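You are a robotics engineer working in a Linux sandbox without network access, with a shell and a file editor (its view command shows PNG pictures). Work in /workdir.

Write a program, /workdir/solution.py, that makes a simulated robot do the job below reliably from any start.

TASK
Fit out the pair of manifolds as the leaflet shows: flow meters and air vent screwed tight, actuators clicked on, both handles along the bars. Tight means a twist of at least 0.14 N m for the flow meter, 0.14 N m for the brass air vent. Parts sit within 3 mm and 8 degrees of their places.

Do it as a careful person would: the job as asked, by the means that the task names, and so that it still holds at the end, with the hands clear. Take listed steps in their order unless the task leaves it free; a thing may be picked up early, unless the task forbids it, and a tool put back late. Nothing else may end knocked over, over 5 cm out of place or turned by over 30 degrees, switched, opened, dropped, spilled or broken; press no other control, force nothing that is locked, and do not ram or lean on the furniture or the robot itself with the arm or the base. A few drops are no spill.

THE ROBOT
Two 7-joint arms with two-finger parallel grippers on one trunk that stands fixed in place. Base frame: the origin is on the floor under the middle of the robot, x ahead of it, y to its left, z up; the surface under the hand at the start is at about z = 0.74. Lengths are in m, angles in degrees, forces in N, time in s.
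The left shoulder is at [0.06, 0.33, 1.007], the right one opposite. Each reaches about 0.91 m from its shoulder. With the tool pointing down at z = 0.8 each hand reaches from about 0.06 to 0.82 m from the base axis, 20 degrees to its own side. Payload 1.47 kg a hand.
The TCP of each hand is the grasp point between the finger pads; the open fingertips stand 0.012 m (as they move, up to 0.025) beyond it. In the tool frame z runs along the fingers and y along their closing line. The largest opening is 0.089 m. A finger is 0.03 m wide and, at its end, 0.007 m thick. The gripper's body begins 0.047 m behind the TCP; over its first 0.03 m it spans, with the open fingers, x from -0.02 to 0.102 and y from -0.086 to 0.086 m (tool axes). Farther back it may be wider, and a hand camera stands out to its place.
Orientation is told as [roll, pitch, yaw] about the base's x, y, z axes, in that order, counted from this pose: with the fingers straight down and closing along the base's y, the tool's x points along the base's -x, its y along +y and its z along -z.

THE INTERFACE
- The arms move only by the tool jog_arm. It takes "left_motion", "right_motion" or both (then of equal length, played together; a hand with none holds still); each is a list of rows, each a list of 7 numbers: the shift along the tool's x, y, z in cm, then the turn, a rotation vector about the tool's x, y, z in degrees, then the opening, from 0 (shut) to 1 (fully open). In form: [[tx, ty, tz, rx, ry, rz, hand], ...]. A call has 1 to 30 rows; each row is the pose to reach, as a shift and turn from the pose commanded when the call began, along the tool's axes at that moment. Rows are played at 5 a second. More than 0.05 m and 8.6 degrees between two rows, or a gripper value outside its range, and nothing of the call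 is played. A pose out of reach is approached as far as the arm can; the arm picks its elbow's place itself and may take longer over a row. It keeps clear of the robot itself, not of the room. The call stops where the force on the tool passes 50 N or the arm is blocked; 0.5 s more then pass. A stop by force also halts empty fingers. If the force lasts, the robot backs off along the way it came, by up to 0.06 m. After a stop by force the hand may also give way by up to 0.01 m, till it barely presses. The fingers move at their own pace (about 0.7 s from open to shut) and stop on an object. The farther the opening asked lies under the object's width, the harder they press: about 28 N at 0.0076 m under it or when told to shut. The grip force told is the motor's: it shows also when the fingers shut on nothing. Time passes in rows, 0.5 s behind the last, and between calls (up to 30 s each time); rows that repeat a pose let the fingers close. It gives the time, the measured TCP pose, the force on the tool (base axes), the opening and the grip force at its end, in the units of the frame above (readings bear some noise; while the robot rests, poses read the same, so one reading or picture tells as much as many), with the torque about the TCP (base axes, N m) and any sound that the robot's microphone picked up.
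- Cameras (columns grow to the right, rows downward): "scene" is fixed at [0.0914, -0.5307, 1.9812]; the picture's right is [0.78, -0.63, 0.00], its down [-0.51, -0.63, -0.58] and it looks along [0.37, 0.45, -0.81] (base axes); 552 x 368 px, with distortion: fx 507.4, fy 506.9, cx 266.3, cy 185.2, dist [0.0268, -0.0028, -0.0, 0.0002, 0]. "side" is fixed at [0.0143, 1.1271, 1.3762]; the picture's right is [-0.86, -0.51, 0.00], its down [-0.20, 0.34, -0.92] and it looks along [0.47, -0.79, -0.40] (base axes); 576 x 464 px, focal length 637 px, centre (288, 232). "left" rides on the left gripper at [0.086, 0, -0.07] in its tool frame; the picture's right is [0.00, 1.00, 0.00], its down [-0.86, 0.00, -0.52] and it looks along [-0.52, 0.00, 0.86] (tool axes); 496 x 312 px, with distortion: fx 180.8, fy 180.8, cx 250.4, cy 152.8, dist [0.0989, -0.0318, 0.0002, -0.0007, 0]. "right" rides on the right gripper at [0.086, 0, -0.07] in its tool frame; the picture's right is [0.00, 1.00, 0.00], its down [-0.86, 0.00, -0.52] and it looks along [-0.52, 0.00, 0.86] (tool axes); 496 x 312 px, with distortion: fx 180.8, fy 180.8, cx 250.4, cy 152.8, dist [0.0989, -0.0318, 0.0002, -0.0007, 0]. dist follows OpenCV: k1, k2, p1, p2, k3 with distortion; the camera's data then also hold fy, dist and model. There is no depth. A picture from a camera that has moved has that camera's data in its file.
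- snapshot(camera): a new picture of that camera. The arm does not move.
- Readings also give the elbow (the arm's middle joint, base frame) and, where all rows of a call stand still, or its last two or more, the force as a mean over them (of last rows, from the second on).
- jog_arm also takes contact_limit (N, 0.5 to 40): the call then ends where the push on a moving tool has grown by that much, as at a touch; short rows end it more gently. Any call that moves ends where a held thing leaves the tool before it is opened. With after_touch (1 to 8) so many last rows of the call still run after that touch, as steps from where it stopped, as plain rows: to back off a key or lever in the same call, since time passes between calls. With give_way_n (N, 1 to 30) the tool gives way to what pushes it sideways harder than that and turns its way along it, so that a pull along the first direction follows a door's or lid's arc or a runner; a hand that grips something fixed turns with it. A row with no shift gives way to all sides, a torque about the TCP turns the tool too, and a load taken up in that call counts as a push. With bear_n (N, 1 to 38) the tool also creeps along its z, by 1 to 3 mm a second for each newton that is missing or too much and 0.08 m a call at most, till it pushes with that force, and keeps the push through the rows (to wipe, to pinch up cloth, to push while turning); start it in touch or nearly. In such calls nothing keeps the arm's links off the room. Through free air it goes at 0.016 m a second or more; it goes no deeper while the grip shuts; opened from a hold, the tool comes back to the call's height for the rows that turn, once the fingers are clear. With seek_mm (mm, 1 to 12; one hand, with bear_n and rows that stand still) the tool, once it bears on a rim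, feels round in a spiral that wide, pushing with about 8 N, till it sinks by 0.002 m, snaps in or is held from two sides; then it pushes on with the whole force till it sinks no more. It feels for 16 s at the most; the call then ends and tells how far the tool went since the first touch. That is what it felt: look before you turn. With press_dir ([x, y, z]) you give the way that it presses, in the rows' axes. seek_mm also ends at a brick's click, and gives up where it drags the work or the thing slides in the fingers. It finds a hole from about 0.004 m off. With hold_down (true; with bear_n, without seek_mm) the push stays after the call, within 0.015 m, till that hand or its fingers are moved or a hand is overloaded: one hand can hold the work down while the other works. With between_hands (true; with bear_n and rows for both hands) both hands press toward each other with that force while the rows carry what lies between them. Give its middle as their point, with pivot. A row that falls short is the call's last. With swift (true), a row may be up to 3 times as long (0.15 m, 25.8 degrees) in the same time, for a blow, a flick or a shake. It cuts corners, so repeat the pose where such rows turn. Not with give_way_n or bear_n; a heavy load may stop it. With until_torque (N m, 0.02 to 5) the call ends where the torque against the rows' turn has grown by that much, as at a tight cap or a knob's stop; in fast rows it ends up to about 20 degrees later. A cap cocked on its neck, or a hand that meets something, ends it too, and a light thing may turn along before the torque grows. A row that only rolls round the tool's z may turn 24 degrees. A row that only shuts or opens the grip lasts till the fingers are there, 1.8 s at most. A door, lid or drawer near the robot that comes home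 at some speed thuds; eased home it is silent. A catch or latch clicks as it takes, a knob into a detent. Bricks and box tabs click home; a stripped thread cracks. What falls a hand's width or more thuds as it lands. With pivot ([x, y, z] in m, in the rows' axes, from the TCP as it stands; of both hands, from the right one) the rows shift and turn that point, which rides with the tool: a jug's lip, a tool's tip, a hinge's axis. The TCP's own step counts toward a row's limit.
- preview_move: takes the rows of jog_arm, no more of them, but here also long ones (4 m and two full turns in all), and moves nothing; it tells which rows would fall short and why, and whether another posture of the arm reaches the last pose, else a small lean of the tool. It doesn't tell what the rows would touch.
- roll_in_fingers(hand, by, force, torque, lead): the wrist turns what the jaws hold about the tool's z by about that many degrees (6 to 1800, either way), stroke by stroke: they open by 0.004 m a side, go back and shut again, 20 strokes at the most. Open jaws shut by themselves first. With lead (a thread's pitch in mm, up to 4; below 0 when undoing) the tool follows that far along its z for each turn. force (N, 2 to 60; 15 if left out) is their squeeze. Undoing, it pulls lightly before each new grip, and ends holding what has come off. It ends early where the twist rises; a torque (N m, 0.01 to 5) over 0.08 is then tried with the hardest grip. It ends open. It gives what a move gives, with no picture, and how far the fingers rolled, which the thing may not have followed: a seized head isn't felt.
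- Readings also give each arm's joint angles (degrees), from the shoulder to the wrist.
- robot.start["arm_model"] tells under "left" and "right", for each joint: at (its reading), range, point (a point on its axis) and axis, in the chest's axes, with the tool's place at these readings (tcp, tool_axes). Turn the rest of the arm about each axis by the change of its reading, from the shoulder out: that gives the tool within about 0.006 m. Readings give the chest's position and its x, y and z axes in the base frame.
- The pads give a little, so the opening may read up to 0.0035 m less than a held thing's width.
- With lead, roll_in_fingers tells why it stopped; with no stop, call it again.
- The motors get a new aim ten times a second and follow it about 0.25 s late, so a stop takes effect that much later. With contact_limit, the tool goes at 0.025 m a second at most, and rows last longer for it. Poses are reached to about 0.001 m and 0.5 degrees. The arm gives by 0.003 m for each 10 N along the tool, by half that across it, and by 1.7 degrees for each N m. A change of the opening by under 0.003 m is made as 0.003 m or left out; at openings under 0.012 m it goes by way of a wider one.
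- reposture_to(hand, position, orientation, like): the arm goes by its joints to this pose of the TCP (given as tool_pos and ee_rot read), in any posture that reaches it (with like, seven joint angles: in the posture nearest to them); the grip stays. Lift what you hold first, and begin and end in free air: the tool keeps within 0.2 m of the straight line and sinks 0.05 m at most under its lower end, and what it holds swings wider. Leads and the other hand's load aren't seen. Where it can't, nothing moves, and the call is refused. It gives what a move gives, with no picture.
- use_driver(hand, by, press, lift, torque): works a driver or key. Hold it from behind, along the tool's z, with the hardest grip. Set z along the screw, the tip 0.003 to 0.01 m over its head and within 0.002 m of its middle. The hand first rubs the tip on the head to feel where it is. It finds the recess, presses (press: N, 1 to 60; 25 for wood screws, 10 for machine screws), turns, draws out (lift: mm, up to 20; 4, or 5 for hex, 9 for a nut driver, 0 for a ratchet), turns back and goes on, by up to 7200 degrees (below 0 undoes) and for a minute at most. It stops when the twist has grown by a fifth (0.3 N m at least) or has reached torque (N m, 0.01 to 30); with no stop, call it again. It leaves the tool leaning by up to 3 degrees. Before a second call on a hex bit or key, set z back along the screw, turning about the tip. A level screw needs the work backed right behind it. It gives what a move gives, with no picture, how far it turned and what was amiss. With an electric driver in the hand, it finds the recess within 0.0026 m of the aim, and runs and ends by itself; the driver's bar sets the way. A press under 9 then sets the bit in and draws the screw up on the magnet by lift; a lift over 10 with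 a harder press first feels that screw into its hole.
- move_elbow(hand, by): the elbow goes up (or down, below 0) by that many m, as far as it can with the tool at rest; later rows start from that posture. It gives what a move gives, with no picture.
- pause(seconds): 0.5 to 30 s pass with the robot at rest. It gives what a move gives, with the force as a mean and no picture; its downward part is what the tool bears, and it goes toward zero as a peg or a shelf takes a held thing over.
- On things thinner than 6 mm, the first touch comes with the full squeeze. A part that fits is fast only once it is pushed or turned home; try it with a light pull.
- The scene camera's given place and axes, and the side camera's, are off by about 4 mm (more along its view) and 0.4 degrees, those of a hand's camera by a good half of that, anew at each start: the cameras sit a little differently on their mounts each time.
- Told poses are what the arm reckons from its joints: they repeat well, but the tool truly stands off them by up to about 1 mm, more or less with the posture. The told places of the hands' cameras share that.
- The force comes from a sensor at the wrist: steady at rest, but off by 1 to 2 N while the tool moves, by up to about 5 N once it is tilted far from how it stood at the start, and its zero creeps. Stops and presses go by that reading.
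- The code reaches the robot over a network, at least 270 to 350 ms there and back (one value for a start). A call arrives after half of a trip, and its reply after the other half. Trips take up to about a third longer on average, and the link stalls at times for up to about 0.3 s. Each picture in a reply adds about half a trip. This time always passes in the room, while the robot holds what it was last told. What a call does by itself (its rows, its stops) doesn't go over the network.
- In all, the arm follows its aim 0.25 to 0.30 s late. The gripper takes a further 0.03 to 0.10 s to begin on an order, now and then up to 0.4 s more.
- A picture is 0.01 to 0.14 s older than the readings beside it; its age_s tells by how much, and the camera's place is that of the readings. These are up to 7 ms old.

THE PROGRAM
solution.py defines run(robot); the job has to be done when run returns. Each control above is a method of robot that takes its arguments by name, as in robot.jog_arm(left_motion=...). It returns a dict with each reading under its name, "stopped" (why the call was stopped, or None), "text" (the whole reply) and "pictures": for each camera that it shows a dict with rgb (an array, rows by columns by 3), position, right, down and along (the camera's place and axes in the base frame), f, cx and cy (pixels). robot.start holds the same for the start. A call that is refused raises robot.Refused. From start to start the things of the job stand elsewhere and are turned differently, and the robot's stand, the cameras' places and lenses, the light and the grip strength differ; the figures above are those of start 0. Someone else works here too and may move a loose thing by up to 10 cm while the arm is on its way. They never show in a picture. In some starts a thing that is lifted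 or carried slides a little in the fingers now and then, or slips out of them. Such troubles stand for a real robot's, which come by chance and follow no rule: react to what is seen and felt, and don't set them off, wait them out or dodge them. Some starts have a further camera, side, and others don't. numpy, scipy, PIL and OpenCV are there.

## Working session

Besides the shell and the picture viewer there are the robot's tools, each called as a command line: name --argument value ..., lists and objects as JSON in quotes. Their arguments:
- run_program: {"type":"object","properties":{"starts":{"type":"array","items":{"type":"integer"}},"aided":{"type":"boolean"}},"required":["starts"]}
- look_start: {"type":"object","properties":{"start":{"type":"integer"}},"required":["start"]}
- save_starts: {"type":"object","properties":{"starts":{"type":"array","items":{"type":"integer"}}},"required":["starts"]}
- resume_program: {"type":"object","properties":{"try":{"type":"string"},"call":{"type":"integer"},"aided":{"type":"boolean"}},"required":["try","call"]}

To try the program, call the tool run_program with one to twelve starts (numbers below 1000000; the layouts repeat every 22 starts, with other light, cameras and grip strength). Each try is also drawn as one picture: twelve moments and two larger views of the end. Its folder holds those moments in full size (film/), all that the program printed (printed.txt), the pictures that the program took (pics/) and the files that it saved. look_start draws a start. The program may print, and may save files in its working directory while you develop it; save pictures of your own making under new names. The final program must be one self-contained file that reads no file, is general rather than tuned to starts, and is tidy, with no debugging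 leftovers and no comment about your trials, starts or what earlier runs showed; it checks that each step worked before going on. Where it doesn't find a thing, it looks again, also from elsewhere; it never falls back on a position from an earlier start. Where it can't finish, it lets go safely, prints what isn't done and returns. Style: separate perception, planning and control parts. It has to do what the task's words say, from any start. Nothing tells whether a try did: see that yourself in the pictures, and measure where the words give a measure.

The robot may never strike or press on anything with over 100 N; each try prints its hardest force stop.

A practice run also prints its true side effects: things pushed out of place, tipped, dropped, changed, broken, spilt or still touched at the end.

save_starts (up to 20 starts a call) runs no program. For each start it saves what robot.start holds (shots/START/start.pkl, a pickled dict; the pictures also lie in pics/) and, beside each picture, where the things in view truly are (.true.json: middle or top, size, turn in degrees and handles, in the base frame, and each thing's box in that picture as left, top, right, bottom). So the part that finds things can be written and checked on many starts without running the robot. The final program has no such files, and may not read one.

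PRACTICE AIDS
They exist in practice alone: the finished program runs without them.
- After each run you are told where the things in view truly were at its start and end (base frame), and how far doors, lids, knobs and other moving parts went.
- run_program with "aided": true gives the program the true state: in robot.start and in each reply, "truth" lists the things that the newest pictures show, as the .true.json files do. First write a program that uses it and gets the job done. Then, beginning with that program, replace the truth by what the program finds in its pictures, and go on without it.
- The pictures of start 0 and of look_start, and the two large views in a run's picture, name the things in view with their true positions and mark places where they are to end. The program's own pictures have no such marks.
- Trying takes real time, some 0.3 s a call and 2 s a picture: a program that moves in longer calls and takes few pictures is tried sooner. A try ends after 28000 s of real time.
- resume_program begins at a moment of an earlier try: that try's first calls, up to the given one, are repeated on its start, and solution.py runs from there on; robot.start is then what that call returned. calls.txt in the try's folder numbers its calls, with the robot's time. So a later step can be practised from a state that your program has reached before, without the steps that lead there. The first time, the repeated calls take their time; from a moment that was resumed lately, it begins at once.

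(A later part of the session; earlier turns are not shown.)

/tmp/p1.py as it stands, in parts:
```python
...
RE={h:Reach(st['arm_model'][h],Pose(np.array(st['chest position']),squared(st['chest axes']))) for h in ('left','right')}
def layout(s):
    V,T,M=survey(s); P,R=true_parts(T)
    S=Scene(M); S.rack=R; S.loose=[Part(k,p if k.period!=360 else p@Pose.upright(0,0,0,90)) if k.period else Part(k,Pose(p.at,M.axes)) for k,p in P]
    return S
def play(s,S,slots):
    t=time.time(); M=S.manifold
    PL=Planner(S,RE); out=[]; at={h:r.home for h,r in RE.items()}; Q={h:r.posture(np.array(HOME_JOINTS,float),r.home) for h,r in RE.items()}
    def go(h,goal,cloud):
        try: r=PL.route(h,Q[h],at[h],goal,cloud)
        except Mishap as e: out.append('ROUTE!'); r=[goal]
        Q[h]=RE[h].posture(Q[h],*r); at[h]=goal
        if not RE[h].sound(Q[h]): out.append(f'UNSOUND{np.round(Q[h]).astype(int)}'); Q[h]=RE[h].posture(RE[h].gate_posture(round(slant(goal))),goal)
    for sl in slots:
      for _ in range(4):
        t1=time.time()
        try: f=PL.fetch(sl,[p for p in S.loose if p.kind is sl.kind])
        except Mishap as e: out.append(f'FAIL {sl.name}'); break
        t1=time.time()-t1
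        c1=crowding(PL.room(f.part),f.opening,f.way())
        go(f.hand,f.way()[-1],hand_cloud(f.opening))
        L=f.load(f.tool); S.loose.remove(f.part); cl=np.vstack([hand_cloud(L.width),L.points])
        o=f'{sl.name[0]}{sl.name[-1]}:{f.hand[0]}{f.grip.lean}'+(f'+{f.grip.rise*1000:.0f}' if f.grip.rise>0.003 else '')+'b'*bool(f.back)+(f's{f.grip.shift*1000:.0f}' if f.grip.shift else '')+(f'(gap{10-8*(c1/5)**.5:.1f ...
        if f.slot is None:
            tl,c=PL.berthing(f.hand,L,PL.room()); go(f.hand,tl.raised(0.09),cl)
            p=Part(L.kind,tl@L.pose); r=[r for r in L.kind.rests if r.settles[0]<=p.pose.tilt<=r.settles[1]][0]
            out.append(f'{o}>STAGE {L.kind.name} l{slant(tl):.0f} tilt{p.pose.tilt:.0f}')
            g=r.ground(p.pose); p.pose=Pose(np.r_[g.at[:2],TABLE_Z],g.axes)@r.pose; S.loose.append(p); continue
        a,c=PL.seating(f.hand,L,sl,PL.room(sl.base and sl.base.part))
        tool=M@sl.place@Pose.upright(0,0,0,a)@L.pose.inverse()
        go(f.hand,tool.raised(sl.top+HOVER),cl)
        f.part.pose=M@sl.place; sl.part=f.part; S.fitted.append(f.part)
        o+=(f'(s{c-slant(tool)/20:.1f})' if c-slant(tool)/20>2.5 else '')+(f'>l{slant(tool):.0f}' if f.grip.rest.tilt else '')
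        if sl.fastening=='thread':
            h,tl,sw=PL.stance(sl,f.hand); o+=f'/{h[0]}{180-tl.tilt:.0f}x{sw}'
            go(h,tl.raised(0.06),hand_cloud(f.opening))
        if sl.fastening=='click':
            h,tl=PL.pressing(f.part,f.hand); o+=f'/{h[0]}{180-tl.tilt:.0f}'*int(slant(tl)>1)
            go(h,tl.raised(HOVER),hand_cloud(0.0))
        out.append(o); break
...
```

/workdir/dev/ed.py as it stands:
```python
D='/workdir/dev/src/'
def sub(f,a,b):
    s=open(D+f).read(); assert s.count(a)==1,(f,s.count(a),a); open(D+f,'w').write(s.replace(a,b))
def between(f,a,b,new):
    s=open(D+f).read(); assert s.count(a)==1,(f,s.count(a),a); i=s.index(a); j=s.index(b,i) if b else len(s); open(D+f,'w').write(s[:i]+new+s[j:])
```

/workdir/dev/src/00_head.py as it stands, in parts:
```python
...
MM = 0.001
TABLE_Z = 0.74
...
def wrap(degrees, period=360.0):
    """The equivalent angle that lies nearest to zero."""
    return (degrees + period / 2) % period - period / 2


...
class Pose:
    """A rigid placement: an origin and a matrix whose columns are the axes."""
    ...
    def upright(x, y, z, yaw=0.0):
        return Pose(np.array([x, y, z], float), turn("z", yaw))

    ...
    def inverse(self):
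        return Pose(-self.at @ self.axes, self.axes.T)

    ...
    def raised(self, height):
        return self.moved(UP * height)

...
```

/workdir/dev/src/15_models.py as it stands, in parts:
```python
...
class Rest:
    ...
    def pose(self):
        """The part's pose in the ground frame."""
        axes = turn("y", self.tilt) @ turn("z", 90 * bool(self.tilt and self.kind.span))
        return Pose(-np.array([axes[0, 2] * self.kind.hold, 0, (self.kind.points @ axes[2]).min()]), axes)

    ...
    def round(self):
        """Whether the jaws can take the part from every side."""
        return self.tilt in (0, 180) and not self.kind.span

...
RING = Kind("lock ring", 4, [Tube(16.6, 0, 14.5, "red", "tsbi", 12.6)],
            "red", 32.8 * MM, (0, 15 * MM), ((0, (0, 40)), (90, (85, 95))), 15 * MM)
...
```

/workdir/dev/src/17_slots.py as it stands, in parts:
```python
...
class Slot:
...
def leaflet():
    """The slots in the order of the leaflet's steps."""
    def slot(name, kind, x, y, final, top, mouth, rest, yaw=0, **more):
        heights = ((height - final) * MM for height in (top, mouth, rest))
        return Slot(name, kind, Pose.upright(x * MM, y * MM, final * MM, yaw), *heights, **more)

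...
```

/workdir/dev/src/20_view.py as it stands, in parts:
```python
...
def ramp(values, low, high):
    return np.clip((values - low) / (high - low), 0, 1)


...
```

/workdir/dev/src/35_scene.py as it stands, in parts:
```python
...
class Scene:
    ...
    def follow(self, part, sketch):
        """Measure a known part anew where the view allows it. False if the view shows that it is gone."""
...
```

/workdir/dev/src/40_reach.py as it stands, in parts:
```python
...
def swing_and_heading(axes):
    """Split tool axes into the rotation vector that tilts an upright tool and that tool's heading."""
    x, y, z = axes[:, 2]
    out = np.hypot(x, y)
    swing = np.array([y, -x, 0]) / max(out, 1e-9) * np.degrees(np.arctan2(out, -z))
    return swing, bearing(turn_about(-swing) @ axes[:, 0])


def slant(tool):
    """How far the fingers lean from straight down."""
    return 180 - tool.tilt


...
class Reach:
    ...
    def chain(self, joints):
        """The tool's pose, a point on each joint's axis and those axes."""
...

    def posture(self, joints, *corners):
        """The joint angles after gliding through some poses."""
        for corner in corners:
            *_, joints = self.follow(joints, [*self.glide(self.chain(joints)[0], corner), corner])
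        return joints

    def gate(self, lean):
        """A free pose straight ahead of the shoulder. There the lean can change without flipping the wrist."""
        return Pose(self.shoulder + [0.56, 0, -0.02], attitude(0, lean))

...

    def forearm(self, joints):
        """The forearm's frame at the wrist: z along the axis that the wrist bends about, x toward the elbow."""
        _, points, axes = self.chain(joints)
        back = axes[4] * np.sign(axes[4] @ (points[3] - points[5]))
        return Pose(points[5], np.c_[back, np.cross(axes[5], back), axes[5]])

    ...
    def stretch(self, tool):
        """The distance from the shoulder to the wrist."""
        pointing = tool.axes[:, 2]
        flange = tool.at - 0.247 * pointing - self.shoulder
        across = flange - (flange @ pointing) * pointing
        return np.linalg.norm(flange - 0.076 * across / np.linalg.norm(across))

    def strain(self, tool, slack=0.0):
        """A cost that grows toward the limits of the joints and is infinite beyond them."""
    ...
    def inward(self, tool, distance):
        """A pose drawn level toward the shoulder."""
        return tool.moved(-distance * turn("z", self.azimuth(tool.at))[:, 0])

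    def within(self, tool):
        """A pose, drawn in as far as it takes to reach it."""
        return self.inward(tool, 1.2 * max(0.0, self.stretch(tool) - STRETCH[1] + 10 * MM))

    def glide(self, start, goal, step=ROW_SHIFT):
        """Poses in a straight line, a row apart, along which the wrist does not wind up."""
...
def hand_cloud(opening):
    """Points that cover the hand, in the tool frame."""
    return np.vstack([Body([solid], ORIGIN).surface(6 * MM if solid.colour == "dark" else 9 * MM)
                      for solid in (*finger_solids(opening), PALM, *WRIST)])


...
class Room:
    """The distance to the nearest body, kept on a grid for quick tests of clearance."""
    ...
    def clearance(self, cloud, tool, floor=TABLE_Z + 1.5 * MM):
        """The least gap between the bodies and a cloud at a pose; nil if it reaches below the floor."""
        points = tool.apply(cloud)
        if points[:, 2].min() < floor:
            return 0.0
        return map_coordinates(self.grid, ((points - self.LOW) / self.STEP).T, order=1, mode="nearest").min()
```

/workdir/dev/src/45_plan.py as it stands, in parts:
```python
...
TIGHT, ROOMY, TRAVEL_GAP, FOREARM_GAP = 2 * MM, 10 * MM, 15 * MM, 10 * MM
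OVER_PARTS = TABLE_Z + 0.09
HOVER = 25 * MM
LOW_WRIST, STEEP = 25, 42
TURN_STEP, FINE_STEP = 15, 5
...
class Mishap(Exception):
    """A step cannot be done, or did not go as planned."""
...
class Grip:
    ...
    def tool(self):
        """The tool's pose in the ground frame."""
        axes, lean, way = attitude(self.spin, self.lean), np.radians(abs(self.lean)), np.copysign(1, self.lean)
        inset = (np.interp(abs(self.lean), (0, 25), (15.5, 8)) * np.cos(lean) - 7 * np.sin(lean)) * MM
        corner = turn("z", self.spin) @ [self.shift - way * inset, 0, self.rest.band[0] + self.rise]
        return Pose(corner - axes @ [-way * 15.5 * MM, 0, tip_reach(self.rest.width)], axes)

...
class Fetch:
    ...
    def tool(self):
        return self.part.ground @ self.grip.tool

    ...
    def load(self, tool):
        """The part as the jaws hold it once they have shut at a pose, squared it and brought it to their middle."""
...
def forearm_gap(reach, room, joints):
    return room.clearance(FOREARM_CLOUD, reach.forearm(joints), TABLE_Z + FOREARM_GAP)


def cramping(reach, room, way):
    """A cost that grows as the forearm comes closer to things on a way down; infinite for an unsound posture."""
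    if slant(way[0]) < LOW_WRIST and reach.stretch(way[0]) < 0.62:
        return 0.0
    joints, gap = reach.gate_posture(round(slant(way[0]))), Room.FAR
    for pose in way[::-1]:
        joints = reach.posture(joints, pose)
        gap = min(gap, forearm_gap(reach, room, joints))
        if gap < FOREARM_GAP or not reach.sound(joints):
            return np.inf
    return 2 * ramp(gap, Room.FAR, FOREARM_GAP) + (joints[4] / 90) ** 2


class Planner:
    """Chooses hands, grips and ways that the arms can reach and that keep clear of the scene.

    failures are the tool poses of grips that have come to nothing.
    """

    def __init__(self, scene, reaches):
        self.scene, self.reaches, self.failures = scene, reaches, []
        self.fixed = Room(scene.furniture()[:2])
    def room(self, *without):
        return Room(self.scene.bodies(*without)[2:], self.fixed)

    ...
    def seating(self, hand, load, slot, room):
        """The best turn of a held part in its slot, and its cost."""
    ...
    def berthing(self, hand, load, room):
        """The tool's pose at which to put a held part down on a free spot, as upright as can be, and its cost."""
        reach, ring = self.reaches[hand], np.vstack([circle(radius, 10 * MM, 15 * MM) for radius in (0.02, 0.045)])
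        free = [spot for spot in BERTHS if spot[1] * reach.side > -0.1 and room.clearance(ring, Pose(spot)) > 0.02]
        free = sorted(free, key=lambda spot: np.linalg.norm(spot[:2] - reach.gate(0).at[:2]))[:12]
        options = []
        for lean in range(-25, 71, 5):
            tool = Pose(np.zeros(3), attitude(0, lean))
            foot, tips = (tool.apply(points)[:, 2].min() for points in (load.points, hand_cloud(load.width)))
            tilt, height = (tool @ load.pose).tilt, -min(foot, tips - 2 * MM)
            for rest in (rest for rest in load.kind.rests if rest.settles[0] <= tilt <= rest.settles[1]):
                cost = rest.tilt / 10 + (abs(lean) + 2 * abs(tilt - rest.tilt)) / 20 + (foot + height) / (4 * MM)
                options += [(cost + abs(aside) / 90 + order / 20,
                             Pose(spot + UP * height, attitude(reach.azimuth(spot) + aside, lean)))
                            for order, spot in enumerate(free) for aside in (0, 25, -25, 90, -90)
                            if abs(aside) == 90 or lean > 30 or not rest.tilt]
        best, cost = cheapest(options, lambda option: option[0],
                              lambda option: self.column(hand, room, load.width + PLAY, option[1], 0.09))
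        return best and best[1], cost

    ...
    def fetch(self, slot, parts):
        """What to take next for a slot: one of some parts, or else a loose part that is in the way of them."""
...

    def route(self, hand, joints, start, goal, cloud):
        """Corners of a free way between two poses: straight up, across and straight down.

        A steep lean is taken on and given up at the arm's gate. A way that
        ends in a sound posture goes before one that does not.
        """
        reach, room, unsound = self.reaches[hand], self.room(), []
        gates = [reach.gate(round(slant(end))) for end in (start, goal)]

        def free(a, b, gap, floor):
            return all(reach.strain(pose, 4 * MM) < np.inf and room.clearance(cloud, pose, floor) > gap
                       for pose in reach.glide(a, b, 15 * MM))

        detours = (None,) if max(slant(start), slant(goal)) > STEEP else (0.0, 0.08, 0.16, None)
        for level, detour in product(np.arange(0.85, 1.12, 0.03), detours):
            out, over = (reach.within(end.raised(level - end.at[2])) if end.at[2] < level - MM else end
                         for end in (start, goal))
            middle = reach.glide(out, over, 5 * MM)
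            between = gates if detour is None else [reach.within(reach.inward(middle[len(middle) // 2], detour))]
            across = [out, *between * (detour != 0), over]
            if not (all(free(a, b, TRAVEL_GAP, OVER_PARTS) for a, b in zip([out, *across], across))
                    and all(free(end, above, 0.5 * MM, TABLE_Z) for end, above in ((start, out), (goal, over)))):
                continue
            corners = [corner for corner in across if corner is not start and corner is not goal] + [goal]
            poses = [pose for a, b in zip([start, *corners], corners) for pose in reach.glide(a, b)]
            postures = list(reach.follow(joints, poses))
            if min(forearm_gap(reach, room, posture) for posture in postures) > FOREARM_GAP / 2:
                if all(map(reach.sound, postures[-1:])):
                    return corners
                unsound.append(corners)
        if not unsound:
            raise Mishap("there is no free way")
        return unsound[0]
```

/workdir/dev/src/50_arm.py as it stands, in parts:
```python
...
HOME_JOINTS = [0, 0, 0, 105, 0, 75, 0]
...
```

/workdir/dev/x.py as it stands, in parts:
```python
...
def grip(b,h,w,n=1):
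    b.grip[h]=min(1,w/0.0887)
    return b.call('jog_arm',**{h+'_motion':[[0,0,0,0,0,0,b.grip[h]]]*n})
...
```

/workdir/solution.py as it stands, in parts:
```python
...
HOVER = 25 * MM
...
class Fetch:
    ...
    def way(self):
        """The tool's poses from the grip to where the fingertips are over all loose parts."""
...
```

```bash
cd /workdir; export OMP_NUM_THREADS=1; cat > /tmp/p2.py <<'E'
exec(open('/tmp/p1.py').read().split("if sys.argv[0]")[0])
s=int(sys.argv[1])
S=layout(s); M=S.manifold
rings=sorted([p for p in S.loose if p.kind is RING],key=lambda p:-np.linalg.norm(p.pose.at-RE['left'].shoulder))
slots=leaflet()
for sl in slots[:5]:
    p=[p for p in S.loose if p.kind is sl.kind][0]; S.loose.remove(p); p.pose=M@sl.place; sl.part=p; S.fitted.append(p)
for r,sl in zip(rings[1:],slots[5:8]): S.loose.remove(r); r.pose=M@sl.place; sl.part=r; S.fitted.append(r)
sl=slots[8]; PL=Planner(S,RE); r=RE['left']
print('ring',rings[0].pose.at,'M',M.at)
f=PL.fetch(sl,rings[:1]); print(f.grip.lean,f.grip.spin,f.back,f.slot and f.slot.name)
def show(q,a,corners):
    for c in corners:
        print('  ->',np.round(c.at*1000),round(swing_and_heading(c.axes)[1]),round(slant(c)),'stretch',round(r.stretch(c)*1000))
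        P=r.glide(a,c,10*MM); 
        for k,q in enumerate(r.follow(q,P+[c])):
            if k%4==0 or k==len(P): print('      ',np.round(q).astype(int),np.round(np.linalg.norm(r.chain(q)[0].at-(P+[c])[k].at)*1000,1))
        a=c
    return q
q=r.posture(np.array(HOME_JOINTS,float),r.home); way=f.way()
q=show(q,r.home,PL.route('left',q,r.home,way[-1],hand_cloud(f.opening)))
print('down'); q=show(q,way[-1],way[-2::-1]); print('up'); q=show(q,way[0],way[1:])
L=f.load(f.tool); S.loose.remove(f.part); cl=np.vstack([hand_cloud(L.width),L.points])
a,c=PL.seating('left',L,sl,PL.room(sl.base.part)); tool=(M@sl.place@Pose.upright(0,0,0,a)@L.pose.inverse()).raised(sl.top+HOVER)
print('carry'); q=show(q,way[-1],PL.route('left',q,way[-1],tool,cl))
E
python /tmp/p2.py 25
```

```text
ring [0.882 0.276 0.74 ] M [0.65489829 0.02528492 0.74      ]
50 315 0.045 lock ring 1
  -> [620. 330. 987.] 0 0 stretch 535
       [ -5 -20  -7 126  -2  73 -11] 0.2
       [ -4 -13  -5 122  -1  71  -9] 0.2
       [ -3  -7  -4 117   0  70  -7] 0.2
       [ -2   0  -3 111   0  69  -5] 0.2
       [ -1   6  -2 104   0  69  -3] 0.2
       [ 0 13 -1 97  0 70 -1] 0.2
       [ 1 17 -1 92  0 71  0] 0.0
  -> [620. 330. 987.] 0 50 stretch 332
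       [  1  11  -1 102   0  60   0] 2.2
       [  1  -3  -1 132   0  15   0] 3.0
       [  0  -2   0 142   0 -10   0] 0.0
  -> [852. 306. 861.] -45 50 stretch 600
       [ 23   0 -29 140 -30 -10  24] 13.8
       [-74  29  70 122 -86   9  56] 0.8
       [-67  41  68 115 -80  13  39] 0.8
       [-63  53  68 107 -74  17  22] 0.7
       [-58  64  70  98 -69  22   4] 0.8
       [-53  75  73  87 -63  28 -13] 0.9
       [-47  84  78  73 -58  35 -30] 1.2
       [-42  88  80  64 -55  39 -39] 0.0
down
  -> [852. 306. 799.] -45 50 stretch 604
       [-42  88  80  64 -55  38 -39] 0.1
       [-41  92  79  63 -55  36 -41] 0.1
       [-41  93  79  62 -56  35 -43] 0.0
  -> [876. 282. 770.] -45 50 stretch 629
       [-39  94  79  60 -55  35 -43] 0.3
       [-30  97  80  48 -53  36 -48] 0.6
       [-30  97  80  47 -53  37 -48] 0.0
up
  -> [852. 306. 799.] -45 50 stretch 604
       [-33  96  80  51 -54  36 -46] 0.6
       [-41  93  79  62 -56  35 -42] 0.3
       [-41  93  79  62 -56  35 -43] 0.0
  -> [852. 306. 861.] -45 50 stretch 600
       [-41  92  79  63 -56  36 -42] 0.1
       [-42  89  80  64 -55  37 -40] 0.1
       [-42  88  80  64 -55  39 -39] 0.0
carry
  -> [620. 330. 987.] 0 50 stretch 332
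       [-45  86  79  69 -56  36 -34] 1.5
       [-52  77  74  84 -62  29 -17] 1.0
       [-57  67  71  95 -67  24   0] 0.8
       [-62  56  68 105 -73  18  17] 0.7
       [-66  44  67 113 -79  14  35] 0.8
       [-71  32  69 120 -84   9  52] 1.0
       [-80  17  74 127 -88   4  69] 2.0
       [-89   6  79 130 -87  -4  77] 0.2
  -> [620. 330. 987.] 0 50 stretch 332
       [-89   6  79 130 -87  -4  77] 0.0
       [-89   6  79 130 -87  -4  77] 0.0
  -> [701. 123. 959.] -60 50 stretch 487
       [-91   9  83 131 -77  -2  63] 1.7
       [-81  26  82 128 -72  11  44] 0.8
       [-74  38  82 123 -67  18  28] 0.6
       [-67  49  82 118 -64  23  13] 0.5
       [-61  58  82 112 -61  28  -1] 0.4
       [-55  67  84 105 -58  31 -15] 0.5
       [-51  72  85 102 -56  33 -22] 0.0
```

```bash
cd /workdir; export OMP_NUM_THREADS=1; cat > /tmp/p3.py <<'E'
exec(open('/tmp/p1.py').read().split("if sys.argv[0]")[0])
r=RE['left']
def cramping(*a): return 0.0
def trace(q,a,corners):
    Q=[q]
    for c in corners:
        Q+=list(r.follow(Q[-1],r.glide(a,c,15*MM)+[c])); a=c
    Q=np.array(Q); return Q
def d(Q): return f"{np.round(Q[-1]).astype(int)} J5max {np.abs(Q[:,4]).max():.0f} J6min {Q[:,5].min():.0f} step {np.abs(np.diff(Q,axis=0)).max():.0f}"
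for s in eval(sys.argv[1]):
  S=layout(s); M=S.manifold
  rings=sorted([p for p in S.loose if p.kind is RING],key=lambda p:-np.linalg.norm(p.pose.at-RE['left'].shoulder))
  slots=leaflet()
  for sl in slots[:5]:
    p=[p for p in S.loose if p.kind is sl.kind][0]; S.loose.remove(p); p.pose=M@sl.place; sl.part=p; S.fitted.append(p)
  for x,sl in zip(rings[1:],slots[5:8]): S.loose.remove(x); x.pose=M@sl.place; sl.part=x; S.fitted.append(x)
  sl=slots[8]; PL=Planner(S,RE)
  try: f=PL.fetch(sl,rings[:1])
  except Mishap as e: print(s,'FAIL'); continue
  if f.grip.lean<30: continue
  print(s,'ring',np.round(rings[0].pose.at*1000),'M',np.round(M.at*1000),f.grip.lean,wrap(f.grip.spin),f.back,f.slot and f.slot.name,'stretch',round(r.stretch(f.tool)*1000))
  q=r.posture(np.array(HOME_JOINTS,float),r.home); way=f.way()
  up=r.within(way[-1].raised(0.06))
  Q=trace(q,r.home,[up,way[-1]]); print('   over',d(Q))
  Q=trace(Q[-1],way[-1],way[-2::-1]); print('   down',d(Q),'gap',round(forearm_gap(r,PL.room(f.part),Q[-1])*1000))
  Q=trace(Q[-1],way[0],way[1:]); 
  L=f.load(f.tool); S.loose.remove(f.part)
  a,c=PL.seating('left',L,sl,PL.room(sl.base.part)); tool=(M@sl.place@Pose.upright(0,0,0,a)@L.pose.inverse()).raised(sl.top+HOVER)
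  Q=trace(Q[-1],way[-1],[r.within(way[-1].raised(tool.at[2]-way[-1].at[2])),tool]); print('   seat',d(Q),_h:=round(swing_and_heading(tool.axes)[1]))
  Q=trace(Q[-1],tool,[r.home]); print('   home',d(Q))
E
(python /tmp/p3.py "range(22,33)" > /tmp/o1.txt &); python /tmp/p3.py "range(33,44)" > /tmp/o2.txt; sleep 8; cat /tmp/o1.txt /tmp/o2.txt
```

```text
22 ring [906. 318. 740.] M [655.  25. 740.] 40 -15.0 0 lock ring 1 stretch 635
   over [ -2  64   3  51  18  27 -30] J5max 18 J6min 27 step 6
   down [ -2  75   5  46  18  21 -33] J5max 18 J6min 21 step 2 gap 24
   seat [ 32  20 -13 111   6   9   0] J5max 18 J6min 9 step 7 -15
   home [ 16 -23 -25 127 -10  75  -5] J5max 10 J6min 9 step 3
23 ring [892. 277. 740.] M [656.  26. 740.] 55 -40.0 0.045 lock ring 1 stretch 624
   over [-10  55  10  68  65  32 -97] J5max 65 J6min 32 step 4
   down [ -6  74  10  50  64  31 -97] J5max 68 J6min 30 step 6 gap 24
   seat [  11   23   15  101  120   -4 -125] J5max 120 J6min -4 step 11 -25
   home [-1117  -257  1227  -610  -623   572   249] J5max 667 J6min -50 step 1065
24 ring [905. 273. 740.] M [654.  26. 740.] 60 -40.0 0.045 lock ring 1 stretch 633
   over [ -10   58   10   65   73   34 -105] J5max 73 J6min 33 step 4
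   down [  -6   79    9   43   71   33 -101] J5max 76 J6min 32 step 7 gap 19
   seat [  15   21    6  102  145    4 -149] J5max 145 J6min 4 step 8 -25
   home [ -75   27   84   98  153  -80 -167] J5max 153 J6min -80 step 51
25 ring [882. 276. 740.] M [655.  25. 740.] 50 -45.0 0.045 lock ring 1 stretch 629
   over [-10  56   8  64  55  39 -90] J5max 55 J6min 39 step 5
   down [ -6  74   8  47  54  37 -90] J5max 57 J6min 36 step 5 gap 24
   seat [ 38  22 -13 113  53  -6 -42] J5max 58 J6min -7 step 8 -15
   home [ 48 -35 -48 126 -26  80  10] J5max 53 J6min -6 step 13
26 ring [838. 282. 740.] M [656.  25. 740.] 40 -45.0 0.045 lock ring 1 stretch 600
   over [ -8  48   6  75  44  38 -81] J5max 44 J6min 38 step 4
   down [ -6  62   7  65  45  33 -83] J5max 46 J6min 33 step 3 gap 24
   seat [ 42  22 -23 110  18  10  -9] J5max 44 J6min 10 step 7 -15
   home [ 30 -27 -36 127 -16  76   1] J5max 18 J6min 10 step 3
28 ring [898. 332. 740.] M [655.  25. 740.] 40 0.0 0 lock ring 1 stretch 623
   over [ 1 60 -2 60  4 20 -3] J5max 4 J6min 20 step 6
   down [ 1 71 -2 55  4 14 -3] J5max 4 J6min 14 step 2 gap 24
   seat [ 24  20  -5 111  -4   9   8] J5max 4 J6min 9 step 6 -15
   home [  3 -22 -15 127  -6  74  -9] J5max 6 J6min 9 step 3
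29 ring [872. 286. 740.] M [654.  25. 740.] 40 -45.0 0.045 lock ring 1 stretch 634
   over [ -8  57   6  60  38  42 -75] J5max 38 J6min 42 step 5
   down [ -5  73   6  46  38  40 -74] J5max 40 J6min 38 step 5 gap 24
   seat [ 42  21 -23 111  17  10  -8] J5max 38 J6min 10 step 8 -15
   home [ 30 -27 -36 127 -16  76   1] J5max 17 J6min 10 step 3
30 ring [819. 289. 740.] M [655.  24. 740.] 30 -45.0 0.045 lock ring 1 stretch 601
   over [ -5  48   4  73  29  43 -66] J5max 29 J6min 43 step 4
   down [ -4  60   5  66  30  37 -68] J5max 30 J6min 37 step 3 gap 24
   seat [ 33  23 -15 101   7  27   0] J5max 29 J6min 27 step 5 -14
   home [ 18 -24 -27 127 -11  75  -4] J5max 11 J6min 27 step 2
31 ring [890. 283. 740.] M [655.  25. 740.] 50 -40.0 0.045 lock ring 1 stretch 628
   over [ -9  56   9  66  55  33 -87] J5max 55 J6min 33 step 4
   down [ -6  74   9  48  53  32 -86] J5max 57 J6min 30 step 6 gap 24
   seat [ 13  21  12 111  65  -3 -68] J5max 65 J6min -3 step 5 -25
   home [ 10 -23 -21 127  -8  74  -7] J5max 65 J6min -3 step 7
32 ring [828. 301. 740.] M [655.  24. 740.] 30 -30.0 0 lock ring 1 stretch 593
   over [ -3  50   4  71  22  35 -46] J5max 22 J6min 35 step 4
   down [ -4  59   6  70  23  27 -50] J5max 23 J6min 27 step 1 gap 24
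   seat [ 29  23 -11 101   4  27   2] J5max 22 J6min 27 step 5 -15
   home [ 14 -23 -23 127  -9  74  -6] J5max 9 J6min 27 step 2
33 ring [878. 285. 740.] M [655.  26. 740.] 45 -45.0 0.045 lock ring 1 stretch 632
   over [ -9  57   7  62  46  41 -82] J5max 46 J6min 41 step 5
   down [ -6  74   7  46  45  39 -82] J5max 48 J6min 37 step 4 gap 24
   seat [ 44  22 -23 114  31   2 -20] J5max 46 J6min 2 step 7 -15
   home [ 38 -30 -42 127 -20  77   4] J5max 31 J6min 2 step 4
34 ring [872. 250. 740.] M [606. -25. 740.] 40 -30.0 0 lock ring 1 stretch 613
   over [ -1  57   8  63  27  27 -50] J5max 27 J6min 27 step 5
   down [ -2  67  11  60  28  20 -55] J5max 28 J6min 20 step 2 gap 24
   seat [ 24  15   1 117  21   9 -24] J5max 27 J6min 9 step 6 -30
   home [  4 -22 -16 127  -6  74  -9] J5max 21 J6min 9 step 2
35 ring [786. 445. 740.] M [605. 176. 740.] 30 -45.0 0 lock ring 1 stretch 597
   over [-15  50  -1  67  35  53 -80] J5max 35 J6min 53 step 5
   down [-15  58   1  67  37  45 -85] J5max 37 J6min 45 step 1 gap 24
   seat [ 16   8 -10 120  16  23 -22] J5max 35 J6min 23 step 8 -15
   home [  6 -22 -17 127  -6  74  -8] J5max 16 J6min 23 step 3
36 ring [849. 393. 740.] M [655. 125. 740.] 40 -30.0 0.045 lock ring 1 stretch 601
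   over [-13  48   4  76  44  32 -74] J5max 44 J6min 32 step 4
   down [-11  63   6  64  45  28 -76] J5max 47 J6min 28 step 4 gap 24
   seat [ 22  16 -11 116  27   9 -27] J5max 44 J6min 9 step 5 -15
   home [ 13 -23 -23 127  -9  74  -6] J5max 27 J6min 9 step 3
37 ring [857. 296. 740.] M [655.  25. 740.] 40 -45.0 0 lock ring 1 stretch 620
   over [ -7  59   6  57  37  43 -73] J5max 37 J6min 43 step 6
   down [ -7  68   8  55  39  37 -78] J5max 39 J6min 37 step 2 gap 24
   seat [ 41  21 -22 111  18  10  -9] J5max 37 J6min 10 step 9 -15
   home [ 29 -27 -35 127 -15  76   0] J5max 18 J6min 10 step 3
41 ring [880. 295. 740.] M [655.  25. 740.] 45 -35.0 0 lock ring 1 stretch 618
   over [ -7  59   9  60  40  30 -69] J5max 40 J6min 30 step 5
   down [ -7  70  12  56  42  25 -75] J5max 42 J6min 25 step 2 gap 24
   seat [ 32  20 -11 113  32   2 -28] J5max 40 J6min 2 step 7 -20
   home [ 23 -25 -31 127 -13  75  -2] J5max 32 J6min 2 step 3
42 ring [900. 322. 740.] M [655.  25. 740.] 40 -15.0 0 lock ring 1 stretch 629
   over [ -3  62   4  55  18  25 -31] J5max 18 J6min 25 step 6
   down [ -3  73   6  51  19  19 -34] J5max 19 J6min 19 step 2 gap 24
   seat [ 33  20 -14 111   6   9   1] J5max 18 J6min 9 step 7 -15
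   home [ 16 -24 -26 127 -10  75  -5] J5max 10 J6min 9 step 3
43 ring [898. 340. 740.] M [656.  25. 740.] 40 0.0 0 lock ring 1 stretch 623
   over [ 1 60 -2 60  5 20 -4] J5max 5 J6min 20 step 6
   down [ 0 71 -1 55  5 14 -4] J5max 5 J6min 14 step 2 gap 24
   seat [ 24  20  -6 111  -4   9   7] J5max 5 J6min 9 step 6 -15
   home [  4 -22 -15 127  -6  74  -9] J5max 6 J6min 9 step 3
```

```bash
cd /workdir; export OMP_NUM_THREADS=1; python - <<'E'
exec(open('dev/ed.py').read())
between('40_reach.py','    def posture(self, joints, *corners):','    def forearm(self, joints):','''    def postures(self, joints, *corners):
        """The joint angles all along a glide through some poses."""
        poses = [self.chain(joints)[0]]
        for corner in corners:
            poses += [*self.glide(poses[-1], corner, 25 * MM), corner]
        return list(self.follow(joints, poses))

    @cached_property
    def home_joints(self):
        return self.postures(np.array(HOME_JOINTS, float), self.home)[-1]

    def sound(self, joints):
        """Whether a posture has the elbow bent, the wrist unflipped and room in the joints that bend."""
        room = np.minimum(joints - self.limits[:, 0], self.limits[:, 1] - joints)
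        return joints[3] > 38 and abs(joints[4]) < 100 and room[1::2].min() > 4

''')
between('45_plan.py','def cramping(','class Planner:','''def cramping(reach, room, way):
    """A cost that grows as the forearm comes closer to things on a way down, and as the wrist comes near flipping."""
    if slant(way[0]) < LOW_WRIST and reach.stretch(way[0]) < 0.62:
        return 0.0
    over = reach.postures(reach.home_joints, reach.within(way[-1].raised(0.06)), way[-1])
    down = reach.postures(over[-1], *way[-2::-1])
    gap = min(forearm_gap(reach, room, joints) for joints in down)
    if gap < FOREARM_GAP or not all(map(reach.sound, over + down)):
        return np.inf
    return 2 * ramp(gap, Room.FAR, FOREARM_GAP) + max(ramp(joints[5], 30, 0) * (joints[4] / 35) ** 2 for joints in down)


''')
sub('45_plan.py','reach.gate(0).at[:2]','reach.shoulder[:2] - [0.56, 0]')
between('45_plan.py','    def route(self','','''    def route(self, hand, joints, start, goal, cloud):
        """Corners of a free way between two poses: straight up, across and straight down.

        A way that keeps the posture sound goes before one that does not.
        """
        reach, room, unsound = self.reaches[hand], self.room(), []

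        def free(a, b, gap, floor):
            return all(reach.strain(pose, 4 * MM) < np.inf and room.clearance(cloud, pose, floor) > gap
                       for pose in reach.glide(a, b, 15 * MM))

        for level, detour in product(np.arange(0.85, 1.12, 0.03), (0.0, 0.08, 0.16)):
            out, over = (reach.within(end.raised(level - end.at[2])) if end.at[2] < level - MM else end
                         for end in (start, goal))
            middle = reach.glide(out, over, 5 * MM)
            across = [out, *[reach.within(reach.inward(middle[len(middle) // 2], detour))] * bool(detour), over]
            if not (all(free(a, b, TRAVEL_GAP, OVER_PARTS) for a, b in zip([out, *across], across))
                    and all(free(end, above, 0.5 * MM, TABLE_Z) for end, above in ((start, out), (goal, over)))):
                continue
            corners = [corner for corner in across if corner is not start and corner is not goal] + [goal]
            postures = reach.postures(joints, *corners)
            if min(forearm_gap(reach, room, posture) for posture in postures) > FOREARM_GAP / 2:
                if all(map(reach.sound, postures)):
                    return corners
                unsound.append(corners)
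        if not unsound:
            raise Mishap("there is no free way")
        return unsound[0]
''')
sub('45_plan.py','LOW_WRIST, STEEP = 25, 42','LOW_WRIST, STEEP = 25, 42')
s=open('/tmp/p1.py').read()
a=s.index('    def go('); b=s.index('    for sl in slots')
s=s[:a]+'''    def go(h,goal,cloud):
        try: r=PL.route(h,Q[h],at[h],goal,cloud)
        except Mishap as e: out.append('ROUTE!'); r=[goal]
        P=RE[h].postures(Q[h],*r); Q[h]=P[-1]; at[h]=goal
        if not all(map(RE[h].sound,P)): out.append(f'UNSOUND{np.round(Q[h]).astype(int)}'); Q[h]=RE[h].postures(RE[h].home_joints,goal)[-1]
    def park(h):
        go(h,RE[h].home,hand_cloud(0.04)); Q[h]=RE[h].home_joints
'''+s[b:]
s=s.replace("Q={h:r.posture(np.array(HOME_JOINTS,float),r.home) for h,r in RE.items()}","Q={h:r.home_joints for h,r in RE.items()}")
s=s.replace("        go(f.hand,f.way()[-1],hand_cloud(f.opening))","        if f.grip.lean>STEEP or slant(at[f.hand])>STEEP or max(abs(Q[f.hand][[2,4]]))>70: park(f.hand); out.append('P')\n        go(f.hand,f.way()[-1],hand_cloud(f.opening))")
s=s.replace("        f.part.pose=M@sl.place;","        o+=f'h{swing_and_heading(tool.axes)[1]:.0f}'*int(slant(tool)>35)\n        f.part.pose=M@sl.place;")
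open('/tmp/p1.py','w').write(s)
E
(timeout 570 python /tmp/p1.py "range(22,33)" > /tmp/o1.txt 2>&1 &) ; timeout 570 python /tmp/p1.py "range(33,44)" > /tmp/o2.txt 2>&1; sleep 15; cat /tmp/o1.txt /tmp/o2.txt | sed 's/ f1.*at:/ /'
```

```text
22 25s r0/r10x105 l4:l20 l3:l20 l2:l40+7[4s]h15 l1:l-7.5+7s8(gap2.6)[5s] a4:l0 a3:l0 a2:l0 a1:l0 br:r0 rr:r0 be:l0+7 re:l0+7
23 19s r20/r10x105 l4:l20 l3:l20+7 l2:l40+7bh15 P l1:l55bh-55 P a4:l0 a3:l0 a2:l0 a1:l-7.5s4 br:r0 rr:r10 be:l0+7 re:l0+7
24 18s r0/r10x105 l4:l20 l3:l20 l2:l30b P l1:l55bh-55 P a4:l0 a3:l0 a2:l0 a1:l0 br:r0 rr:r0 be:l10+7 re:l0+7
25 18s r0/r10x105 l4:l20 l3:l20 l2:l20 P l1:l50bh-60 P a4:l0 a3:l0 a2:l0 a1:l0 br:r0 rr:r0 be:l0+7 re:l0+7
26 17s r0/r10x105 l4:l20 l3:l20 l2:l20+7 l1:l40bh-60 a4:l0 a3:l0 a2:l0 a1:l0 br:r0 rr:r0 be:l10+7 re:l0+7
27 17s r0/r0x105 l4:l10 l3:l0 l2:l0 l1:l-5+7s4 a4:l0 a3:l0 a2:l0 a1:l0 br:r0 rr:r0 be:l20+7 re:l0+7
28 20s r0/r10x105 l4:l20 l3:l20 l2:l10 l1:l40h-60 a4:l0 a3:l0 a2:l0 a1:l-7.5s4 br:r0 rr:r0 be:l0+7 re:l0+7
29 20s r20/r10x105 l4:l20 l3:l20 l2:l30+7 l1:l40bh-60 a4:l0 a3:l0 a2:l0 a1:l10b br:r0 rr:r10 be:l30+7 P re:l0+7
30 19s r0/r10x105 l4:l20 l3:l20 l2:l10 l1:l30b a4:l0 a3:l0 a2:l0 a1:l-7.5s8 br:r0 rr:r0 be:l0+7 re:l0+7
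31 19s r0/r10x105 l4:l20 l3:l20 l2:l30 P l1:l50bh-70 P a4:l0 a3:l0 a2:l0 a1:l-10 br:r0 rr:r0 be:l30+7 re:l0+7
32 16s r20/r10x105 l4:l20 l3:l20 l2:l10 l1:l30 a4:l0 a3:l0 a2:l0 a1:l0 br:r0 rr:r10 be:l30+7 re:l0+7
33 19s r0/r10x105 l4:l20 l3:l20 l2:l30+7 P l1:l45bh-60 P a4:l0 a3:l0 a2:l0 a1:l0 br:r0 rr:r0 be:l10+7 re:l0+7
34 16s r0/r0x105 l4:l20 l3:l10 l2:l10 l1:l40h-75 a4:l0 a3:l0 a2:l0 a1:l-2.5s8 br:r0 rr:r0 be:l0+7 re:l0+7
35 16s r0/r10x105 l4:l0 l3:l0 l2:l30 l1:l-5+7s8(gap5.5) a4:l0 a3:l0 a2:l0 a1:l0 br:r0 rr:r10 be:l10+7 re:l0+7
36 21s r10/r20x105 l4:l10 l3:l10 l2:l40bh-15 l1:l-5+7s8[6s] a4:l0 a3:l0 a2:l0 a1:l0 br:r0 rr:r10 be:l10+7 re:l0+7
37 22s r0/r10x105 l4:l20 l3:l30 l2:l40+7h15 l1:l-7.5s4(gap5.9)[5s] a4:l0 a3:l0 a2:l0 a1:l0 br:r0 rr:r0 be:l0+7 re:l0+7
38 18s r40h90/r10x105 l4:l20 l3:l20 l2:l10 l1:l10 a4:l0 a3:l0 a2:l0 a1:l-7.5s4 br:r40h60 rr:r30(s2.6) be:l0+7 re:l0+7
39 19s r10/r10x105 l4:l20 l3:l20 l2:l10 l1:l20 a4:l0 a3:l0 a2:l0 a1:l-10 br:r0 rr:r0 be:l0+7 re:l0+7
40 25s r0/r0x105 l4:l20 l3:l20 l2:l40bh-0 l1:l-2.5+7s8(gap4.0)[10s] a4:l0 a3:l0 a2:l0 a1:l0 br:r0 rr:r0 be:l0+7 re:l0+7
41 17s r0/r10x105 l4:l20 l3:l20 l2:l10 l1:l40h-70 a4:l0 a3:l0 a2:l0 a1:l0 br:r0 rr:r0 be:l30+7 re:l0+7
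42 17s r0/r10x105 l4:l20 l3:l20+7 l2:l40+7h15 P l1:l55bh-65 P a4:l0 a3:l0 a2:l0 a1:l0 br:r0 rr:r0 be:l0+7 re:l0+7
43 18s r0/r10x105 l4:l20 l3:l10 l2:l40+7h15 P l1:l50bh-70 P a4:l0 a3:l0 a2:l0 a1:l0 br:r0 rr:r0 be:l10+7 re:l0+7
```

```bash
cd /workdir; ls runs | tail -22 | tr '\n' ' '; cat dev/e23.py; for r in runs/022*; do echo $r; cut -c1-330 $r/printed.txt | head -50; done
```

```text
013_start34 013_start35 013_start36 013_start37 013_start38 013_start39 013_start40 013_start41 013_start42 013_start43 014_start0 015_start0 016_start0 017_start0 018_start0 018_start1 018_start2 018_start4 019_start0 020_start0 021_start0 022_start0 def _ins(self, arm, slot, turned):
    place = self.aim_at(arm, slot, 5.0) @ turned
    up = 6.3*MM*(slot.kind is RING)
    place = place.raised(up)
    def tool(p,h): return p.raised(h) @ arm.load.pose.inverse()
    print('==',slot.name,_att(arm.aim),'mouth %.1f rest %.1f'%(slot.mouth*1000,slot.rest*1000))
    for off,bear,w in (((2.5,0),8,4),((0,-1.2),8,3),((-1.5,1.5),4,4),((0,0),8,3)):
        p=place.moved(np.r_[off,0]*MM)
        arm.move(tool(p,slot.mouth+6*MM),8*MM)
        t=arm.feel(tool(p,slot.rest-4*MM)); h0=arm.height_over(place); t0=arm.link.readings['time']
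        arm.play([arm.aim]*2,bear_n=bear,seek_mm=w,press_dir=(arm.aim.axes.T@-UP).tolist())
        L=arm.link.readings; ex=[l for l in L['text'].split('\n') if not l.startswith(('left_', 'right_', 'chest', 'time', 'stops so far')) and 'joints allow' not in l]
        h1=arm.height_over(place); at=arm.tool.apply(arm.load.pose.at)-place.at; F=arm.force; dt=L['time']-t0
        arm.aim=Pose(arm.tool.at,arm.aim.axes); st=arm.aim
        arm.play([arm.aim.raised(3*MM)]); s=arm.aim; hit=arm.feel(arm.aim.moved(arm.aim.axes[:,1]*2.5*MM),3,1*MM); d=(arm.tool.at-s.at)@s.axes[:,1]; arm.play([s])
        print(off,bear,w,t,'h %.1f->%.1f'%(h0*1000,h1*1000),_mm(at[:2]),F,'%.0fs'%dt,'side',hit,'%.1f'%(d*1000),'|'.join(ex)[:230])
        if off!=(0,0):
            arm.move(arm.aim.raised(slot.top+8*MM-h1),8*MM); v=arm.look(); print('   ',_true(slot.kind,arm.tool@arm.load.pose))
    arm.play([st]); return place
Job.insert=_ins
Job.screw=lambda self,slot:None
Job.click=lambda self,slot:None
Job.inspect=lambda *a:None
runs/022_start0
== flow meter 4 h46 l10 mouth 12.3 rest 6.3
(2.5, 0) 8 4 True h 11.4->6.3 [0.1 0.4] [-0.3  0.3 -0.5] 3s side True -0.1 the right tool went since the first touch: [-0.0021, -0.0004, -0.0053]|stopped in row 2 (right hand): it sank and bears again, or is held from two sides; the commanded pose is now the measured one
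    true-est [-0.4 -0.5 0.9] tilt 0/0.3 yaw -7/46
(0, -1.2) 8 3 True h 6.6->6.6 [0.3 0.2] [-0.4  1.   0.6] 7s side True 0.8 the right tool went since the first touch: [-0.0002, -0.0001, 0.0]|stopped in row 2 (right hand): it sank and bears again, or is held from two sides; the commanded pose is now the measured one
    true-est [-0.3 -0.3 -0.1] tilt 1/0.9 yaw -8/45
(-1.5, 1.5) 4 4 True h 9.7->7.1 [-0.4 -0.3] [ 0.8 -0.1  1.7] 9s side False 1.2 the right tool went since the first touch: [0.0001, -0.0015, -0.0044]|stopped in row 2 (right hand): it sank and bears again, or is held from two sides; the commanded pose is now the measured one
    true-est [-0.5 0.1 -0.4] tilt 1/1.0 yaw -8/46
(0, 0) 8 3 True h 6.8->6.7 [-0.2 -0.2] [ 0.  -0.1  0.6] 6s side True -0.0 the right tool went since the first touch: [-0.0002, -0.0001, 0.0]|stopped in row 2 (right hand): it sank and bears again, or is held from two sides; the commanded pose is now the measured one
== lock ring 4 h-29 l30 mouth 19.7 rest 0.0
(2.5, 0) 8 4 True h 19.7->-0.1 [0.1 0.5] [ 0.2 -0.7  0.2] 5s side False 1.3 the left tool went since the first touch: [-0.0025, 0.0004, -0.02]|stopped in row 2 (left hand): it sank and bears again, or is held from two sides; the commanded pose is now the measured one
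    true-est [0.6 -0.0 0.3] tilt 0/0.1 yaw -121/-30
(0, -1.2) 8 3 True h 18.1->-0.2 [-0.3 -0.7] [0.6 0.1 0. ] 5s side True 0.0 the left tool went since the first touch: [-0.0002, 0.0006, -0.0187]|stopped in row 2 (left hand): it sank and bears again, or is held from two sides; the commanded pose is now the measured one
    true-est [-0.2 0.3 -0.3] tilt 0/0.1 yaw -120/-29
(-1.5, 1.5) 4 4 True h 18.0->-0.2 [-0.5 -0.0] [ 0.5 -0.1  0.3] 4s side False 0.6 the left tool went since the first touch: [0.0003, -0.0006, -0.0179]|stopped in row 2 (left hand): it sank and bears again, or is held from two sides; the commanded pose is now the measured one
    true-est [-0.2 -0.2 0.4] tilt 0/0.1 yaw -120/-29
(0, 0) 8 3 True h -0.2->0.2 [-0.5 -0.1] [ 1.  -0.1  0.3] 4s side False 0.4 the left tool went since the first touch: [-0.0015, 0.0006, 0.0001]|stopped in row 2 (left hand): it sank and bears again, or is held from two sides; the commanded pose is now the measured one
== actuator 4 h-29 l0 mouth 7.3 rest 1.5
(2.5, 0) 8 4 True h 8.3->1.8 [1.0 -1.0] [ 0.  -0.9  0.8] 3s side True -0.0 the left tool went since the first touch: [-0.0005, -0.0004, -0.0063]|heard: snap|stopped in row 2 (left hand): it sank and bears again, or is held from two sides; the commanded pose is now the measured one
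HEARD 148 heard: pop
    true-est [-0.5 0.7 -2.3] tilt 0/0.1 yaw -93/-30
(0, -1.2) 8 3 True h 7.9->3.5 [1.1 -0.8] [ 0.9 -0.4  0.1] 8s side False 0.8 the left tool went since the first touch: [-0.0011, 0.0009, 0.0003]|stopped in row 2 (left hand): it sank and bears again, or is held from two sides; the commanded pose is now the measured one
    true-est [-0.4 0.3 -1.9] tilt 1/1.4 yaw -92/-30
(-1.5, 1.5) 4 4 True h 10.4->3.8 [-0.1 -0.3] [0.5 0.  1.5] 5s side False 0.9 the left tool went since the first touch: [0.0015, -0.0014, -0.0063]|stopped in row 2 (left hand): it sank and bears again, or is held from two sides; the commanded pose is now the measured one
    true-est [-0.8 1.2 -3.4] tilt 3/0.1 yaw -92/-30
(0, 0) 8 3 True h 3.8->3.0 [1.4 -0.7] [-5.5 -5.9  7.3] 18s side False 0.2 the left tool went since the first touch: [0.0013, 0.0007, -0.0007]
== blue thermometer h61 l0 mouth 12.5 rest 0.0
(2.5, 0) 8 4 True h 12.7->1.2 [0.0 1.1] [ 1.1 -0.2 -0.5] 8s side True 0.6 the right tool went since the first touch: [-0.004, 0.0008, -0.0113]|stopped in row 2 (right hand): it sank and bears again, or is held from two sides; the commanded pose is now the measured one
    true-est [-0.3 0.5 -1.9] tilt 7/0.8 yaw -89/1
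(0, -1.2) 8 3 True h 11.6->0.3 [-0.2 1.0] [0.7 0.7 0. ] 3s side True 0.5 the right tool went since the first touch: [-0.0001, -0.0002, -0.0098]|stopped in row 2 (right hand): it sank and bears again, or is held from two sides; the commanded pose is now the measured one
    true-est [0.2 0.6 -1.2] tilt 7/0.9 yaw -89/0
(-1.5, 1.5) 4 4 True h 6.2->-0.6 [-0.4 0.6] [ 0.4 -0.3  0.8] 12s side True 0.2 the right tool went since the first touch: [0.0011, -0.0009, -0.0026]|stopped in row 2 (right hand): it sank and bears again, or is held from two sides; the commanded pose is now the measured one
    true-est [0.3 0.7 -2.0] tilt 7/1.6 yaw -90/-0
(0, 0) 8 3 True h 0.5->-1.7 [-0.6 -0.9] [ 1.4  0.2 -0.7] 14s side True 0.5 the right tool went since the first touch: [-0.0023, -0.0024, -0.002]|stopped in row 2 (right hand): it sank and bears again, or is held from two sides; the commanded pose is now the measured one
== blue handle h-89 l0 mouth 9.8 rest 0.0
(2.5, 0) 8 4 True h 10.4->-0.7 [0.5 -0.4] [ 0.3 -0.9  0.5] 4s side True 0.8 the left tool went since the first touch: [-0.0022, -0.0006, -0.0112]|stopped in row 2 (left hand): it sank and bears again, or is held from two sides; the commanded pose is now the measured one
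    true-est [0.5 0.3 0.4] tilt 0/0.5 yaw -90/-90
(0, -1.2) 8 3 True h -0.7->-0.3 [-0.1 -0.7] [0.5 0.  0.7] 8s side True -0.1 the left tool went since the first touch: [-0.0011, 0.0007, 0.0001]|stopped in row 2 (left hand): it sank and bears again, or is held from two sides; the commanded pose is now the measured one
    true-est [0.2 0.6 0.1] tilt 1/1.0 yaw -90/-90
(-1.5, 1.5) 4 4 True h 9.8->-0.6 [0.4 -0.8] [-0.1 -0.7  0.3] 5s side True 0.7 the left tool went since the first touch: [0.0016, -0.0007, -0.0101]|stopped in row 2 (left hand): it sank and bears again, or is held from two sides; the commanded pose is now the measured one
    true-est [0.2 0.4 -0.2] tilt 1/0.7 yaw -90/-90
(0, 0) 8 3 True h 1.4->-0.8 [0.0 -0.6] [ 0.3 -0.7  0.9] 6s side True 0.2 the left tool went since the first touch: [-0.001, -0.0001, 0.0001]|stopped in row 2 (left hand): it sank and bears again, or is held from two sides; the commanded pose is now the measured one
All parts are fitted.
calls 272 sim 558 s real 582 s cpu 20 s
```

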